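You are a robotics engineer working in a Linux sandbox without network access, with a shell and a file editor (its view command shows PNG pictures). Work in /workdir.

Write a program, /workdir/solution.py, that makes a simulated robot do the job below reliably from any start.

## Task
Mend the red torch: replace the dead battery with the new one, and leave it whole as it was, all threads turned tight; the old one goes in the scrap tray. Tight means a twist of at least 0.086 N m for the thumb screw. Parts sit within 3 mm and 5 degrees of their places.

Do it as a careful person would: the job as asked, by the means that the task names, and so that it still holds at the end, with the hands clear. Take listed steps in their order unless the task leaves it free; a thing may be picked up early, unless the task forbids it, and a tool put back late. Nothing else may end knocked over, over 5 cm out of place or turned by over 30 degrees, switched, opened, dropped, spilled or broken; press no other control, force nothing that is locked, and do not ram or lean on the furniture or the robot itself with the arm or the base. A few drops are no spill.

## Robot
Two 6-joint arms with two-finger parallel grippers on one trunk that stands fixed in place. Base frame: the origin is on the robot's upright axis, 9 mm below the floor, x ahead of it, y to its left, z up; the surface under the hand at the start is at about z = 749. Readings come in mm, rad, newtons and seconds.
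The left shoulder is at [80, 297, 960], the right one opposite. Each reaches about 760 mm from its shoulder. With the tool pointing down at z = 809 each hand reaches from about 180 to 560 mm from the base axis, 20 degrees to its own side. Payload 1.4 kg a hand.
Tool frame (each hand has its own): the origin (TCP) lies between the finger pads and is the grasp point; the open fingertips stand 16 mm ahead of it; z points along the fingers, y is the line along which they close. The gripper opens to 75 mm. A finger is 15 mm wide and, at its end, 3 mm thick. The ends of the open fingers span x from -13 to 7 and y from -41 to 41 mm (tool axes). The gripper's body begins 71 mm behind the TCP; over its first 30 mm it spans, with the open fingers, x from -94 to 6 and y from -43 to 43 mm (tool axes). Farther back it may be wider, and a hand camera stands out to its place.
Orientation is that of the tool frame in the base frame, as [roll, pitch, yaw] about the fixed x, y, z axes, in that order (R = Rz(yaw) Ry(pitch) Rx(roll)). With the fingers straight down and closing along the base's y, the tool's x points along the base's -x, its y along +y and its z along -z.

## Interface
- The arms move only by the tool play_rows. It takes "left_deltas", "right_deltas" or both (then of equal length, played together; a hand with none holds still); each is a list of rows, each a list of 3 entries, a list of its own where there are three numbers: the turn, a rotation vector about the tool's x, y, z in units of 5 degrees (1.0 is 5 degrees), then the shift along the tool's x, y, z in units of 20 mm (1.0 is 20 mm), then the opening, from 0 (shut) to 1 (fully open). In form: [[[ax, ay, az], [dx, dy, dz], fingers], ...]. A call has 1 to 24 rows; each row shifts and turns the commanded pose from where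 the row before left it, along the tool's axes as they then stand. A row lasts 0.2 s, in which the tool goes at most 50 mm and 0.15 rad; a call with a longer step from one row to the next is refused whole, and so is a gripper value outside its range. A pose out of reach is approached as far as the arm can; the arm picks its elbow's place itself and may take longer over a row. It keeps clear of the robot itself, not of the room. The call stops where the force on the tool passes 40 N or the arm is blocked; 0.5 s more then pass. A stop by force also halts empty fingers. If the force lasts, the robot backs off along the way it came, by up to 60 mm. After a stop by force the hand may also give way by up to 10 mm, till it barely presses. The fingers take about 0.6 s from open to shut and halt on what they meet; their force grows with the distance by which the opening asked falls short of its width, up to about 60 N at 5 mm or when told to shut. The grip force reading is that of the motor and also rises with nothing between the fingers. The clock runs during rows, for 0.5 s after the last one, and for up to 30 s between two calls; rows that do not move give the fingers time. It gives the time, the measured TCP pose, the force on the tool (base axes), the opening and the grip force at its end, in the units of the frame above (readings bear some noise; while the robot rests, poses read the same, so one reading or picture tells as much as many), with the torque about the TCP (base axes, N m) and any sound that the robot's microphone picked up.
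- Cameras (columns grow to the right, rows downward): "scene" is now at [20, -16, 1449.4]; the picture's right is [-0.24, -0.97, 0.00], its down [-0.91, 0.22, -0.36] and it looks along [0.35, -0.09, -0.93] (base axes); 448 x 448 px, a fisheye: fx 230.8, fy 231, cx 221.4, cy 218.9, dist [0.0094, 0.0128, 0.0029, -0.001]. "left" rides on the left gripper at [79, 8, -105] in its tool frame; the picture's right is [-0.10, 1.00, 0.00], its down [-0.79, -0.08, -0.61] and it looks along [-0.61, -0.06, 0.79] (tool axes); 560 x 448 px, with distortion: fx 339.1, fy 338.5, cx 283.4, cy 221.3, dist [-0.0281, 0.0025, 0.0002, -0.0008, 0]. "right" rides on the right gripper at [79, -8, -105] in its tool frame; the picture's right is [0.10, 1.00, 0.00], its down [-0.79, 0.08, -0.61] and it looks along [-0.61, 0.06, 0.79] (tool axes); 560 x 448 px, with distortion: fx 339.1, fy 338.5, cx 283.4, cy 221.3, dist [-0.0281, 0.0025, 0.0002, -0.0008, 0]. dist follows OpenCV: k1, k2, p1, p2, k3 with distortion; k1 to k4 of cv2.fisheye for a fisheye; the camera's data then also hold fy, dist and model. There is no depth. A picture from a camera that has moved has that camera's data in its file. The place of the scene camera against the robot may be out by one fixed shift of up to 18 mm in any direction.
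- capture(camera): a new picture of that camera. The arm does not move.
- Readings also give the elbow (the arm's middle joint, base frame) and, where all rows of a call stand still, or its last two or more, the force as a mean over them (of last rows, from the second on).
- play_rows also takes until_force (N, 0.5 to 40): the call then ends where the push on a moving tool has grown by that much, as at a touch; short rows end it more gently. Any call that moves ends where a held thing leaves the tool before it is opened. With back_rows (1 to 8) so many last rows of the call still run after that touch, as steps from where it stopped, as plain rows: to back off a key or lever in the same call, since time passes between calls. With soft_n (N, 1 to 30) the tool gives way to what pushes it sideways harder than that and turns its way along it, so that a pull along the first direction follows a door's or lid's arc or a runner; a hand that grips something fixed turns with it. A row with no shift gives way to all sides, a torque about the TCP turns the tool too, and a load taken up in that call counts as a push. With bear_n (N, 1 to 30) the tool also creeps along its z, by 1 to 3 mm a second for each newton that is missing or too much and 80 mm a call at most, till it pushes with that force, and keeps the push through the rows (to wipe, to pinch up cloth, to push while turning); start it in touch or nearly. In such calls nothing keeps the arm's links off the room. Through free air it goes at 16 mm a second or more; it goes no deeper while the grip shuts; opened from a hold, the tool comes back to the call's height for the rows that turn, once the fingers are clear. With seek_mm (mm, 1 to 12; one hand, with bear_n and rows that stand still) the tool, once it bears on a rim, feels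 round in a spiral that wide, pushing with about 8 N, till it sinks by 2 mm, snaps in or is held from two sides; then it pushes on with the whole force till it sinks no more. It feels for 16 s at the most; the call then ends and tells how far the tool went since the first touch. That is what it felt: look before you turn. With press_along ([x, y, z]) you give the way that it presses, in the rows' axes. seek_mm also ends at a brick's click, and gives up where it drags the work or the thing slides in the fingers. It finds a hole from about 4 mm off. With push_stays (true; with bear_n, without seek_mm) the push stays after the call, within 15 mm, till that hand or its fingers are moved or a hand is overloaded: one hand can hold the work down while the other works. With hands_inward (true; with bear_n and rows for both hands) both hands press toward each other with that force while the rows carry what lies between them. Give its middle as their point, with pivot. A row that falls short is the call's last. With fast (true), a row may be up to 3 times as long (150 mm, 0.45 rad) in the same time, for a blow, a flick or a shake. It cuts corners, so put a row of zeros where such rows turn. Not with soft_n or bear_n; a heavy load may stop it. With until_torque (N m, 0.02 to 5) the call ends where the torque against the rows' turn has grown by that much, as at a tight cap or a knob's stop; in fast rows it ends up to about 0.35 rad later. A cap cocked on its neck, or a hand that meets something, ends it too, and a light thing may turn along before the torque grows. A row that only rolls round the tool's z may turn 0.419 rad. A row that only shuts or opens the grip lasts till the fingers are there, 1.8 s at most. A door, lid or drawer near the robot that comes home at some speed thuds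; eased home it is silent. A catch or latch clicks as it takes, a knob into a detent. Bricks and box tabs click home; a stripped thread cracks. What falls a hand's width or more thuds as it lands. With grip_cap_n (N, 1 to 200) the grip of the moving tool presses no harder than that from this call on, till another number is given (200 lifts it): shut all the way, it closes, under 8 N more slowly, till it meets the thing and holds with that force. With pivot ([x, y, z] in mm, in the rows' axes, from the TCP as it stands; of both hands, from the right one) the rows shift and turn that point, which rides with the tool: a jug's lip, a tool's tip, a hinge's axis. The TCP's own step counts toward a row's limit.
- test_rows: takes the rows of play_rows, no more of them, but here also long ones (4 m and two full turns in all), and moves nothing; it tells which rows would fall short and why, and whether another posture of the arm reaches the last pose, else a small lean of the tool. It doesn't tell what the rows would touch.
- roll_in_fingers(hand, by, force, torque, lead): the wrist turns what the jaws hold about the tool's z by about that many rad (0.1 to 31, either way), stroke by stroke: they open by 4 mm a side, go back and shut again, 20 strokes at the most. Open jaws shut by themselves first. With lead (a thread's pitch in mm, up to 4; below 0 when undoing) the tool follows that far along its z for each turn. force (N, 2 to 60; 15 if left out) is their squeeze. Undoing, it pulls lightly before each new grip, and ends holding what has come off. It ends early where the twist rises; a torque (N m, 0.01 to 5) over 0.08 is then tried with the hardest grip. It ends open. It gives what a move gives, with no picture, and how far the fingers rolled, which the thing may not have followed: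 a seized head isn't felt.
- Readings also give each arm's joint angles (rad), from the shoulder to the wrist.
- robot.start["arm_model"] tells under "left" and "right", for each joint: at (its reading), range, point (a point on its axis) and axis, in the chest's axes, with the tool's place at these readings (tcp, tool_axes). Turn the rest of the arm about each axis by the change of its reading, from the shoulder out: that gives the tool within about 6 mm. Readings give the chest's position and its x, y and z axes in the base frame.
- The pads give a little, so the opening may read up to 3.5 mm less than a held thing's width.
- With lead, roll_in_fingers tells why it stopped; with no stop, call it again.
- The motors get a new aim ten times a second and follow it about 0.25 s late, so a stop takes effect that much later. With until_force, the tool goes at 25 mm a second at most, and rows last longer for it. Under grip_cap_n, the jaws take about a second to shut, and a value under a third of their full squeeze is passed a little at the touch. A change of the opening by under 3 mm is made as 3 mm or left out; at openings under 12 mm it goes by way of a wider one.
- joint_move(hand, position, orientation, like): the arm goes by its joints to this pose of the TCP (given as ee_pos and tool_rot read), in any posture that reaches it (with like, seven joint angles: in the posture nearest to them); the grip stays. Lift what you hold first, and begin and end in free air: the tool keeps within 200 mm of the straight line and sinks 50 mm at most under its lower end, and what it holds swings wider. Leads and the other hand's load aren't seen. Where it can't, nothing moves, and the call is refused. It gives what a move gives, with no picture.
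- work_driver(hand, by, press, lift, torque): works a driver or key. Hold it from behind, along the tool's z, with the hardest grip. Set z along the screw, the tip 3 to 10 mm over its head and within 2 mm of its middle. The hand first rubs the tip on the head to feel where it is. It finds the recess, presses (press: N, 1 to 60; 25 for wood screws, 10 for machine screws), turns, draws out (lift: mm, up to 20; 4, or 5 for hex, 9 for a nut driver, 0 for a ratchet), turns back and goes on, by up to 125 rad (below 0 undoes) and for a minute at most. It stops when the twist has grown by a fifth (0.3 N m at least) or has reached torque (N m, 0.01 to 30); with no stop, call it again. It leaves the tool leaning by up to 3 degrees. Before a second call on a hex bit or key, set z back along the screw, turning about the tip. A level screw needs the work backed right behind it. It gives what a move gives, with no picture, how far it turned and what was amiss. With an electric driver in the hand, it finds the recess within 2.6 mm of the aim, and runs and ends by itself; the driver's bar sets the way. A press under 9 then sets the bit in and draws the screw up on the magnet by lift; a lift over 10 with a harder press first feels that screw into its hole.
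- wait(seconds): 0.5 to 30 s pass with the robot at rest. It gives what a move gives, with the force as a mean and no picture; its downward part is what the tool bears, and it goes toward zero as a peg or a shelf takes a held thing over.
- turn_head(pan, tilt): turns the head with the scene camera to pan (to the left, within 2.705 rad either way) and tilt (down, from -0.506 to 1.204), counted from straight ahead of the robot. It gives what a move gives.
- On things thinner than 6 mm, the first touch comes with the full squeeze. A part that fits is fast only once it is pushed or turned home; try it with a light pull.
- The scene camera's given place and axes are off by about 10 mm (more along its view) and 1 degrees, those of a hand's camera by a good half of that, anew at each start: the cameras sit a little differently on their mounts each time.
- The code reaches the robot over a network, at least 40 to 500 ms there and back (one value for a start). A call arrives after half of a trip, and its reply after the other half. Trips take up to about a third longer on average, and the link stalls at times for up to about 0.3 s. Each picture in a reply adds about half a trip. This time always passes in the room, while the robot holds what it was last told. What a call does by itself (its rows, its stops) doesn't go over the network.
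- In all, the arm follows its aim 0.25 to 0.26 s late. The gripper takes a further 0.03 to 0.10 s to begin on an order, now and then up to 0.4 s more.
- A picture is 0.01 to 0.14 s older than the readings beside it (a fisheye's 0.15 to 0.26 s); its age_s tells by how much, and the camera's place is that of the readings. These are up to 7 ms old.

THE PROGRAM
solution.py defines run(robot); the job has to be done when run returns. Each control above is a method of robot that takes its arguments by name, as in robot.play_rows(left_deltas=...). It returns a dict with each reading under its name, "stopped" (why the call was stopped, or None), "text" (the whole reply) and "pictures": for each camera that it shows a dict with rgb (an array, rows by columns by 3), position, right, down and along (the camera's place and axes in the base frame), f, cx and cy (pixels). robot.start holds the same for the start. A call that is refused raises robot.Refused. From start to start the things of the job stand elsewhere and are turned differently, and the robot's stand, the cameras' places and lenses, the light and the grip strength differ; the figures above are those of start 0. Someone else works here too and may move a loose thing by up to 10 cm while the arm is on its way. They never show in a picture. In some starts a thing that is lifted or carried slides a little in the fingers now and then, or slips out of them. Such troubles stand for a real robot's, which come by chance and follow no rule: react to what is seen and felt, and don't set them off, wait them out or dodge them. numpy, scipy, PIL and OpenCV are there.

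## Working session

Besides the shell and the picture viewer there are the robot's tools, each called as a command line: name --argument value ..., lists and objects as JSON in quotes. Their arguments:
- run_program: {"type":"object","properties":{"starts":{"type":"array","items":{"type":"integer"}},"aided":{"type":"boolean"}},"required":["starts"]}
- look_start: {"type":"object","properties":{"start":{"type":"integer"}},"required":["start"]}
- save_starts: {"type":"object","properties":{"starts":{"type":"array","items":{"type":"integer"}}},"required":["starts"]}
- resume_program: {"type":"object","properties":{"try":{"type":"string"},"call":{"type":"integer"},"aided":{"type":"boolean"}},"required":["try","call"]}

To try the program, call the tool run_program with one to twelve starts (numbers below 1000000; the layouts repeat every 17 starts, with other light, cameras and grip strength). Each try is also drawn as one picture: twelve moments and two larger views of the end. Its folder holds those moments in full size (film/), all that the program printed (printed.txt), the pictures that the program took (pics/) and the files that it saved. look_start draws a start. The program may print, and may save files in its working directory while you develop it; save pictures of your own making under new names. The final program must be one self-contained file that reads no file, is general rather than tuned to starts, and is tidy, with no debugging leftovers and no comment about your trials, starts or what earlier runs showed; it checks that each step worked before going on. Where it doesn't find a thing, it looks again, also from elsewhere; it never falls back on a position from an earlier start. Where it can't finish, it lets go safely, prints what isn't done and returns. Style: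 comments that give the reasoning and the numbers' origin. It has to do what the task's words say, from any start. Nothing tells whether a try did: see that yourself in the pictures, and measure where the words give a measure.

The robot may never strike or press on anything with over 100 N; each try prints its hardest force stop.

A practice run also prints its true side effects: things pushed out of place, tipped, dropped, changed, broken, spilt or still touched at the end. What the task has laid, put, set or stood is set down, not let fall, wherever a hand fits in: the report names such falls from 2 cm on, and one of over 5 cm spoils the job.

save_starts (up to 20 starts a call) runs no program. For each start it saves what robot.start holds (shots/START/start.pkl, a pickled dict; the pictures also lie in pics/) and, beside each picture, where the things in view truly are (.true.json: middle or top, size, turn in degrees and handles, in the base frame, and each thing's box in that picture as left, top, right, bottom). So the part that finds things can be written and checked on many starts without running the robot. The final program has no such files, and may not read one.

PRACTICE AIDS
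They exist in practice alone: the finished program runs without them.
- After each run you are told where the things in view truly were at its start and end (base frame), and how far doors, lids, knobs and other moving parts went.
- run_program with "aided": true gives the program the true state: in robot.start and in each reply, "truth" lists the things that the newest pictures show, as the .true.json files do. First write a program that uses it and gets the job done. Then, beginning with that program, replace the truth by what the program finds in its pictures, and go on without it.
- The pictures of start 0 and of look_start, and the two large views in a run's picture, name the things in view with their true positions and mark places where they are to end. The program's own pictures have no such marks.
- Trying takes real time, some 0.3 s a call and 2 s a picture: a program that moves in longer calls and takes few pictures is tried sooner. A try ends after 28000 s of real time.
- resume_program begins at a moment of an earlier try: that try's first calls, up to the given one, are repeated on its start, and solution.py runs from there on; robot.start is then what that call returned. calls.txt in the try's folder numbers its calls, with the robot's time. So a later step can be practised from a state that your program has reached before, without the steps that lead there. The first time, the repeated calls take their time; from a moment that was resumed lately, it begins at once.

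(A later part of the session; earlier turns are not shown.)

```bash
cd /workdir && ls -la . src dev && wc -l src/*.py && cat src/10_geometry.py src/15_kinematics.py
```

```text
.:
total 200
drwxr-xr-x  8 agent agent   4096 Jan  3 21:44 .
drwxr-xr-x 22 root  root    4096 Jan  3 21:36 ..
drwxr-xr-x  2 agent agent   4096 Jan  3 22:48 dev
drwxr-xr-x  2 agent agent   4096 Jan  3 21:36 pics
drwxr-xr-x 24 agent agent   4096 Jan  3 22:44 runs
drwxr-xr-x 19 agent agent   4096 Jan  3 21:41 shots
-rw-r--r--  1 agent agent 169794 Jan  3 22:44 solution.py
drwxr-xr-x  2 agent agent   4096 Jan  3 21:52 src
drwxr-xr-x  3 agent agent   4096 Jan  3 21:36 start0

dev:
total 19436
drwxr-xr-x 2 agent agent    4096 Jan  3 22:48 .
drwxr-xr-x 8 agent agent    4096 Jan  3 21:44 ..
-rw-r--r-- 1 agent agent    6184 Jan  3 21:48 ba.py
-rw-r--r-- 1 agent agent     665 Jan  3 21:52 build.py
-rw-r--r-- 1 agent agent     662 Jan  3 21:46 cmdchk.py
-rw-r--r-- 1 agent agent     776 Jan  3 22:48 det.py
-rw-r--r-- 1 agent agent    1264 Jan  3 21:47 f0.py
-rw-r--r-- 1 agent agent    2782 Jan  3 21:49 fit_grip.py
-rw-r--r-- 1 agent agent    3409 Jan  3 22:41 fit_in.py
-rw-r--r-- 1 agent agent    1347 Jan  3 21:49 fit_torch.py
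-rw-r--r-- 1 agent agent    1250 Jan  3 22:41 fit_tray.py
-rw-r--r-- 1 agent agent    1050 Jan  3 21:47 grid.py
-rw-r--r-- 1 agent agent    7209 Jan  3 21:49 grip.json
-rw-r--r-- 1 agent agent     748 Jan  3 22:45 hand.py
-rw-r--r-- 1 agent agent     600 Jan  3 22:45 hand2.py
-rw-r--r-- 1 agent agent    4365 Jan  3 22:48 hooks.py
-rw-r--r-- 1 agent agent    9165 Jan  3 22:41 in.json
-rw-r--r-- 1 agent agent    1495 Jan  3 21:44 kin0.py
-rw-r--r-- 1 agent agent     381 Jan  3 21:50 kin1.py
-rw-r--r-- 1 agent agent    2432 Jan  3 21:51 kin2.py
-rw-r--r-- 1 agent agent     830 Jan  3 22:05 lag.py
-rw-r--r-- 1 agent agent     926 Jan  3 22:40 lib.py
-rw-r--r-- 1 agent agent    1748 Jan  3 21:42 lib0.py
-rw-r--r-- 1 agent agent    3327 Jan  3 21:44 lib1.py
-rw-r--r-- 1 agent agent     839 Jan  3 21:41 list.py
-rw-r--r-- 1 agent agent 2378806 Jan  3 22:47 m.png
-rw-r--r-- 1 agent agent 1213481 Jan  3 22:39 m2.png
-rw-r--r-- 1 agent agent 3061876 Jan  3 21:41 m_left0.png
-rw-r--r-- 1 agent agent 2626283 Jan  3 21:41 m_left1.png
-rw-r--r-- 1 agent agent 2918517 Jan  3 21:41 m_right0.png
-rw-r--r-- 1 agent agent 2705700 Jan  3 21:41 m_right1.png
-rw-r--r-- 1 agent agent 2483300 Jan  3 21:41 m_scene0.png
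-rw-r--r-- 1 agent agent 2314781 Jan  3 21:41 m_scene1.png
-rw-r--r-- 1 agent agent    2583 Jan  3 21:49 models.py
-rw-r--r-- 1 agent agent    1061 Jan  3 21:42 mont.py
-rw-r--r-- 1 agent agent    1434 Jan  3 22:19 ortho.py
-rw-r--r-- 1 agent agent    1052 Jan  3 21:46 ov0.py
-rw-r--r-- 1 agent agent    1621 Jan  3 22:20 pics.py
-rw-r--r-- 1 agent agent    1335 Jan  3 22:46 reach.py
-rw-r--r-- 1 agent agent    1070 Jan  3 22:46 stiff.py
-rw-r--r-- 1 agent agent     375 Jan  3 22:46 t.py
-rw-r--r-- 1 agent agent    8656 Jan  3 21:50 torch.json
-rw-r--r-- 1 agent agent     440 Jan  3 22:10 txt.py
-rw-r--r-- 1 agent agent    3221 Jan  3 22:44 x.py
-rw-r--r-- 1 agent agent    2884 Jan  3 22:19 x0.py

src:
total 68
drwxr-xr-x 2 agent agent  4096 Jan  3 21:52 .
drwxr-xr-x 8 agent agent  4096 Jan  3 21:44 ..
-rw-r--r-- 1 agent agent  1684 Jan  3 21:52 10_geometry.py
-rw-r--r-- 1 agent agent  3231 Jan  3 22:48 15_kinematics.py
-rw-r--r-- 1 agent agent  5075 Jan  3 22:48 20_shapes.py
-rw-r--r-- 1 agent agent  6782 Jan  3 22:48 25_models.py
-rw-r--r-- 1 agent agent 17562 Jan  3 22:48 30_pictures.py
-rw-r--r-- 1 agent agent  7889 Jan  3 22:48 40_belief.py
-rw-r--r-- 1 agent agent  5686 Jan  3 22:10 50_arms.py
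   75 src/10_geometry.py
   66 src/15_kinematics.py
  102 src/20_shapes.py
  116 src/25_models.py
  310 src/30_pictures.py
  153 src/40_belief.py
  132 src/50_arms.py
  954 total
import functools
import itertools

import cv2
import numpy as np
from scipy.spatial import ConvexHull
from scipy.spatial.transform import Rotation

# ---------------------------------------------------------------------------------------------
# Poses are 4 x 4 matrices, lengths are mm, angles are degrees unless a name says otherwise.
# ---------------------------------------------------------------------------------------------

DEG = np.pi / 180
UP = np.array([0.0, 0.0, 1.0])


def shift(x=0.0, y=0.0, z=0.0):
    T = np.eye(4)
    T[:3, 3] = x, y, z
    return T


def turn(axis, degrees):
    i, j = {"x": (1, 2), "y": (2, 0), "z": (0, 1)}[axis]
    T = np.eye(4)
    T[i, i] = T[j, j] = np.cos(degrees * DEG)
    T[j, i] = np.sin(degrees * DEG)
    T[i, j] = -T[j, i]
    return T


def inv(T):
    out = np.eye(4)
    out[:3, :3] = T[:3, :3].T
    out[:3, 3] = -T[:3, :3].T @ T[:3, 3]
    return out


def from_vector(v):
    """The pose of six numbers: a shift in mm and a rotation vector in degrees."""
    T = shift(*v[:3])
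    T[:3, :3] = cv2.Rodrigues(np.asarray(v[3:6], float) * DEG)[0]
    return T


def to_vector(T):
    return np.r_[T[:3, 3], Rotation.from_matrix(T[:3, :3]).as_rotvec() / DEG]


def apply(T, points):
    return np.asarray(points, float) @ T[:3, :3].T + T[:3, 3]


def yaw_of(T):
    return np.arctan2(T[1, 0], T[0, 0]) / DEG


def lean_of(T):
    return np.arccos(np.clip(T[2, 2], -1, 1)) / DEG


def wrap(degrees):
    return (degrees + 180) % 360 - 180


def norm(v):
    return np.linalg.norm(v, axis=-1)


def unit(v):
    return v / (norm(v)[..., None] + 1e-12)


def ramp(v, zero, one):
    return np.clip((v - zero) / (one - zero), 0, 1)
# ---------------------------------------------------------------------------------------------
# Arm kinematics. Link lengths and joint ranges are those of robot.start["arm_model"].
# ---------------------------------------------------------------------------------------------

SIDE = {"left": 1, "right": -1}
WRIST = np.array([-44.0, 0.0, -166.33])  # where the last two axes meet, in the tool frame
UPPER_ARM, FOREARM, FOREARM_BEND = 264.0, np.hypot(245, 60), np.arctan2(60, 245) / DEG
# The elbow's lower limit is where the arm is straight.
JOINT_LOW = np.array([-148, -88, FOREARM_BEND, -88, 2, -118])
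JOINT_HIGH = np.array([173, 118, 175, 88, 178, 118])
STIFFNESS = np.array([80, 80, 80, 10, 10, 10]) * DEG  # N m per degree, measured under known loads
FULL_OPENING = 75.0
TIP = 16.0  # the fingertips stand this far ahead of the TCP


def shoulder(hand):
    return np.array([60.0, 300.0 * SIDE[hand], 960.0])


def pointing(yaw, pitch=0.0, roll=0.0):
    """The tool pointing down, its camera looking toward 'yaw', the fingers swung that way by 'pitch'."""
    return turn("z", yaw) @ turn("y", -pitch) @ turn("x", roll) @ turn("y", 180)


def forward(hand, q):
    """The tool pose at joint angles q, and a point on each joint's axis and its direction."""
    s = SIDE[hand]
    chain = ((shoulder(hand), "z", -s, 0), ((20, 0, 0), "y", 1, 0), ((0, 0, UPPER_ARM), "y", 1, 90),
             ((245, 0, 60), "y", 1, 90), ((0, 0, -74), "x", s, 90), ((0, 0, 0), "z", s, 0))
    T, points, axes = np.eye(4), [], []
    for (link, axis, sign, zero), angle in zip(chain, q):
        T = T @ shift(*link) @ turn(axis, sign * (angle - zero))
        points.append(T[:3, 3])
        axes.append(sign * T[:3, "xyz".index(axis)])
    return T @ shift(*WRIST) @ turn("y", 180), np.array(points), np.array(axes)


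def inverse(hand, T):
    """Joint angles for a tool pose. Out of reach, the elbow's angle lies below its limit."""
    s = SIDE[hand]
    wrist = apply(T, WRIST) - shoulder(hand)
    azimuth = np.arctan2(wrist[1], wrist[0]) / DEG
    R = turn("z", -azimuth) @ T @ turn("y", 180)
    pitch = np.arctan2(R[0, 2], R[2, 2])
    swing, roll = -np.arcsin(np.clip(R[1, 2], -1, 1)), np.arctan2(R[1, 0], R[1, 1])
    out, up = norm(wrist[:2]) - 20 + 74 * np.sin(pitch), wrist[2] + 74 * np.cos(pitch)
    c = (out ** 2 + up ** 2 - UPPER_ARM ** 2 - FOREARM ** 2) / (2 * UPPER_ARM * FOREARM)
    bend = np.arccos(np.clip(c, -1, 1))
    q1 = (np.arctan2(out, up) - np.arctan2(FOREARM * np.sin(bend), UPPER_ARM + FOREARM * np.cos(bend))) / DEG
    q2 = bend / DEG + FOREARM_BEND
    return np.array([-s * azimuth, q1, q2 - 100 * max(c - 1, 0), pitch / DEG + 180 - q1 - q2,
                     90 + s * swing / DEG, s * roll / DEG])


def joint_room(q):
    """Degrees left to the nearest joint limit. Near full stretch the elbow turns a long way for
    each mm, so there it counts less."""
    low = q - JOINT_LOW
    low[2] = (low[2] - 14) / 2
    return min(low.min(), (JOINT_HIGH - q).min())


def give(hand, q):
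    """How many degrees each joint gives way for each newton with which the fingertips push."""
    T, points, axes = forward(hand, q)
    return np.cross(axes, apply(T, TIP * UP) - points) / 1000 / STIFFNESS[:, None]
```

```bash
cd /workdir && cat src/20_shapes.py src/25_models.py
```

```text
# ---------------------------------------------------------------------------------------------
# Shapes: every thing is a union of coloured convex solids, so its outline can be predicted
# for any camera and fitted to the edges of a picture.
# ---------------------------------------------------------------------------------------------

ANY, RED, DARK, PALE, METAL, YELLOW, WOOD, SHADE, UNSURE = range(9)


class Solid:
    """The convex hull of some points. 'outline' and 'creases' weigh its two kinds of edge in a
    fit; with both at 0 it only hides what lies behind it."""

    def __init__(self, points, colour, outline=1.0, creases=0.0):
        self.points = np.asarray(points, float)
        self.colour, self.outline, self.creases = colour, outline, creases


def box(xs, ys, zs, *style):
    return Solid(list(itertools.product(xs, ys, zs)), *style)


def ring(radius, corners=24):
    a = (np.arange(corners) + 0.5) * 2 * np.pi / corners
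    # The corners stand out a little, so that the polygon straddles the circle.
    return radius * (1 + (np.pi / corners) ** 2 / 3) * np.c_[np.cos(a), np.sin(a)]


def post(x, y, radius, zs, *style, corners=24):
    return Solid([(x + u, y + v, z) for z in zs for u, v in ring(radius, corners)], *style)


def prism(outline, zs, *style):
    return Solid([(x, y, z) for z in zs for x, y in outline], *style)


class Shape:
    def __init__(self, solids):
        self.solids = solids
        self.points = np.vstack([s.points for s in solids])
        planes, edges, self.first = [], [], []
        point_count = 0
        for k, solid in enumerate(solids):
            hull = ConvexHull(solid.points)
            # The hull comes in triangles; those in one plane make one face.
            equations = hull.equations * [1, 1, 1, 0.01]
            same = norm(equations[:, None] - equations[None]) < 1e-4
            kept, face = np.unique(same.argmax(1), return_inverse=True)
            face = face + len(planes)
            self.first.append(len(planes))
            planes.extend(hull.equations[kept])
            for a, (corners, neighbours) in enumerate(zip(hull.simplices, hull.neighbors)):
                for c, b in enumerate(neighbours):
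                    if face[a] < face[b]:
                        edges.append((*(np.delete(corners, c) + point_count), face[a], face[b], k))
            point_count += len(solid.points)
        self.planes, self.edges = np.array(planes), np.array(edges)
        self.first.append(len(planes))
        self.colour, self.outline, self.creases = (
            np.array([getattr(s, key) for s in solids]) for key in ("colour", "outline", "creases"))
        self.middle = np.array([(s.points.min(0) + s.points.max(0)) / 2 for s in solids])
        self.radius = np.array([norm(s.points - m).max() for s, m in zip(solids, self.middle)])
        # Points about 10 mm apart on its edges, for keeping it clear of other things.
        ends = self.points[self.edges[:, :2]]
        skin = np.vstack([np.linspace(a, b, int(norm(a - b) / 10) + 2) for a, b in ends])
        self.skin = skin[np.unique(np.floor(skin / 7), axis=0, return_index=True)[1]]

    def gap(self, points):
        """The distance to the nearest of the points: 40 at most, less near corners, below 0 inside."""
        outside = np.maximum(self.points.min(0) - points, points - self.points.max(0)).max(1)
        heights = points[outside < 40] @ self.planes[:, :3].T + self.planes[:, 3]
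        return np.maximum.reduceat(heights, self.first[:-1], axis=1).min(initial=40)

    def cast(self, origin, rays):
        """Distance, colour and face normal where each unit ray first meets the shape."""
        distance = np.full(len(rays), np.inf)
        colour = np.full(len(rays), ANY)
        normal = np.zeros((len(rays), 3))
        to_middle = self.middle - origin
        near = norm(to_middle) ** 2 - (rays @ to_middle.T) ** 2 < self.radius ** 2
        for k in np.flatnonzero(near.any(0)):
            which = np.flatnonzero(near[:, k])
            planes = self.planes[self.first[k]:self.first[k + 1]]
            slope = rays[which] @ planes[:, :3].T + 1e-12
            t = -(planes[:, :3] @ origin + planes[:, 3]) / slope
            entries = np.where(slope < 0, t, -np.inf)
            enter, leave = entries.max(1), np.where(slope > 0, t, np.inf).min(1)
            hit = (enter < leave) & (enter > 0) & (enter < distance[which])
            distance[which[hit]], colour[which[hit]] = enter[hit], self.colour[k]
            normal[which[hit]] = planes[entries[hit].argmax(1), :3]
        return distance, colour, normal


def cast(scene, rays):
    """Shape.cast for a list of (shape, its pose in the camera frame)."""
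    distance = np.full(len(rays), np.inf)
    colour = np.full(len(rays), ANY)
    normal = np.zeros((len(rays), 3))
    for shape, T in scene:
        d, c, n = shape.cast(inv(T)[:3, 3], rays @ T[:3, :3])
        nearer = d < distance
        distance[nearer], colour[nearer], normal[nearer] = d[nearer], c[nearer], n[nearer] @ T[:3, :3].T
    return distance, colour, normal
# ---------------------------------------------------------------------------------------------
# The gripper and the things of the job. Dimensions were measured from many-view pictures.
# ---------------------------------------------------------------------------------------------

BOTH = np.array([-1.0, 1.0])


def camera_mount(hand):
    """The stated place of a hand camera in its tool frame."""
    s = SIDE[hand]
    right, along = unit(np.array([-0.0978 * s, 0.9952, 0])), unit(np.array([-0.6091, -0.0598 * s, 0.7908]))
    T = shift(79.26, 7.03, -103.7) if hand == "left" else shift(79.62, -7.62, -104.95)
    T[:3, :3] = Rotation.from_matrix(np.c_[right, np.cross(along, right), along]).as_matrix()
    return T


def finger(with_rack):
    """One finger, its pad at y = 0 and its back toward +y. One of the two carries a rack on
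    the camera's side."""
    kink = [(5.8, 0.33, -9.4), (-33.2, 0.9, -16.1), (-33.2, 5.9, -16.1), (6.87, 7.03, -12.4)]
    tip = [(x, y + t, z) for x, y, z in ((5.8, 0, 16), (-4.95, 0, 16), (-15.3, -0.2, 4)) for t in (0, 2.78)]
    back = [(6.7, 22.73, -50.1), (4.7, 24.43, -60.7)] if with_rack else [(6.8, 24.62, -54.3), (6.9, 24.54, -62.4)]
    out = [Solid(tip + kink, DARK), Solid(kink + back + [(5.8, 1, -61), (-75, 3.5, -63), (-75, 23.5, -63)], DARK)]
    if with_rack:
        out += [box((1.57, 7.95), (-33, 22), (-64.82, -72), DARK), box((-20, 9), (-36.5, 26), (-66, -80), UNSURE, 0)]
    return out


@functools.lru_cache(maxsize=None)
def gripper(hand, opening, with_edges):
    solids = [box((-94, 0.18), 42.6 * BOTH, (-71.03, -110), DARK)]
    for s in (1, -1):
        solids += [Solid((f.points + [0, opening / 2 + 0.41, 0]) * [1, s, 1], f.colour, f.outline)
                   for f in finger(s == SIDE[hand])]
    if not with_edges:
        solids = [Solid(f.points + 0.5 * np.sign(f.points - f.points.mean(0)), UNSURE, 0) for f in solids]
    return Shape(solids)


@functools.lru_cache(maxsize=None)
def hand_points(hand, opening):
    """Points on the whole hand, from the fingertips to the wrist, for keeping it clear of things."""
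    points = []
    for z in (16, 10, 4, -4, -12, -22, -34, -44, -52, -65):
        back, thickness = np.interp(z, (-52, -35, -16, 16), (-94, -55, -33, -5)), np.interp(z, (-50, -12, 4), (24, 7, 3))
        points += [(x, s * (opening / 2 + y), z) for x in np.linspace(back, 6, int(2 - back / 25))
                   for y in (0, thickness) for s in BOTH]
    points += itertools.product(np.linspace(-94, 6, 5), np.linspace(-43, 43, 4), (-71, -95))
    points += [(u - 44, v, z) for u, v in ring(30, 8) for z in (-130, -165, -200)]
    points += [(x, 0, -120) for x in (5, 30, 55)]  # the camera's rod, then its housing
    return np.vstack([points, apply(camera_mount(hand), box(11 * BOTH, 11 * BOTH, (-30, -4), DARK).points)])


# The torch's frame lies in the plane where its two halves meet, on its axis and half way along
# it: x toward the lens, y toward the handle, z up.
SPLIT = 39.9  # the height of that plane over the table


def arch(x, half_width, height, corner):
    a = np.linspace(0, np.pi / 2, 7)
    return [(x, s * (half_width - corner + corner * np.cos(t)), height - corner + corner * np.sin(t))
            for s in BOTH for t in a] + [(x, s * half_width, 0) for s in BOTH]


def half_case():
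    arches = [arch(-114, 27.9, 27.7, 11.7), arch(49.6, 27.9, 27.7, 11.7), arch(66.4, 31.1, 31.1, 31.1),
              arch(98.5, 38.6, 38.6, 38.6), arch(113.5, 38.8, 38.8, 38.8)]
    handle = ([(-100.5, 24), (-88.2, 24), (-86.1, 56), (-88.1, 67.6), (-98.5, 62.5)],
              [(-88.1, 56), (18.2, 56), (18.2, 67.6), (-88.1, 67.6)],
              [(33.3, 24), (48.7, 24), (24.3, 64.5), (18.2, 67.6), (13.8, 56)])
    return ([Solid(a + b, RED) for a, b in zip(arches, arches[1:])]
            + [prism(outline, (1.5, 9.2), RED) for outline in handle])


def battery_shape(colour, *extra):
    return Shape([box((-45.6, 33), 21.8 * BOTH, (0, 28.5), colour, 1, 1), box((33, 45.6), 21.8 * BOTH, (0, 28.5), DARK),
                  *extra])


COVER = Shape(half_case() + [box((-32.3, 24.3), 15.2 * BOTH, (26.7, 27.8), PALE)]  # the window
              + [box(-36 + s * np.array([26.5, 29]), (56, 68), (0, 13), RED, 0) for s in BOTH])
BODY = Shape([Solid(s.points * [1, 1, -1], RED) for s in half_case()]
             + [box((16, 36), (-30, -20), (-12, -3), UNSURE, 0)])  # the switch
OPEN_BODY = Shape(BODY.solids + [
    Solid([(x, u, v) for x, r in ((60, 17), (80, 29), (100, 36), (114, 37)) for u, v in ring(r, 12)],
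          UNSURE, 0),  # the reflector mirrors whatever is near
    box((-95.3, -81), 14 * BOTH, (-1, 12.5), RED, 0),  # the keeper's pillar and its two cheeks
    box((-95.3, -81), (11.5, 14), (12, 16.5), UNSURE, 0), box((-95.3, -81), (-11.5, -14), (12, 16.5), UNSURE, 0),
    box((14.3, 26.9), 21.2 * BOTH, (-1, 12.4), RED, 1, 1),  # the bulkhead with its white + and -
    box((17.1, 24.3), (16.3, 18.4), (12, 12.6), PALE), box((19.6, 21.7), (13.8, 21), (12, 12.6), PALE),
    box((17.3, 23.9), (-16.3, -13), (12, 12.6), PALE)])
CRADLE = Shape([box((-125.9, 44), 40.7 * BOTH, (0, 15.9), WOOD, 1, 1),
                box((-125.9, -114.4), 29.5 * BOTH, (15.9, 28.9), WOOD, 1, 1)]
               + [box(xs, (29.5 * s, 40.7 * s), (15.9, 28.9), WOOD, 1, 1)
                  for s in BOTH for xs in ((-125.9, -83.8), (5.9, 44))])
BLOCK = Shape([box(39.85 * BOTH, 14.86 * BOTH, (0, 29.3), WOOD, 1, 1)]
              + [post(25 * s, 0, 2.55, (28, 29.4), SHADE, 2, corners=16) for s in BOTH])
SCREW = Shape([post(0, 0, 8.85, (36, 45), METAL, 1, 0.5), post(0, 0, 2, (0, 36), METAL, corners=12)])
CLIP = Shape([box(25.85 * BOTH, 8.85 * BOTH, (0, 21), DARK, 1, 0.5)])
LAMP = Shape([box(26.5 * BOTH, 17 * BOTH, (0, 8.2), PALE, 1, 1)]
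             + [post(20.5, 10 * s, 2.13, (7, 8.3), SHADE, 2, corners=16) for s in BOTH])
KEEPER = Shape([box(18.1 * BOTH, 11 * BOTH, (0, 9.2), DARK, 1, 0.5), post(-11.3, 0, 2.8, (8, 9.3), UNSURE, 0, corners=12)])
BATTERY = battery_shape(YELLOW)
DEAD_BATTERY = battery_shape(DARK, box((26, 47), (0, 23), (24, 31), UNSURE, 0))  # a crust on one terminal
TRAY = Shape([prism([(u + 59 * np.sign(u), v + 36.5 * np.sign(v)) for u, v in ring(7, 16)], (0, 24.6), METAL, 1, 1)])


def placed(shape, T):
    return [Solid(apply(T, s.points), s.colour, s.outline, s.creases) for s in shape.solids]


SCREWS = {"front screw": shift(40, 0, -4.7), "rear screw": shift(-102, 0, -4.7)}  # their tips when tight
CLIP_SEAT = shift(-36, 62, -8)
WHOLE_TORCH = Shape(CRADLE.solids + [solid for shape, T in ((BODY, shift()), (COVER, shift()), (CLIP, CLIP_SEAT),
                                                           *((SCREW, T) for T in SCREWS.values()))
                                     for solid in placed(shape, shift(0, 0, SPLIT) @ T)])
```

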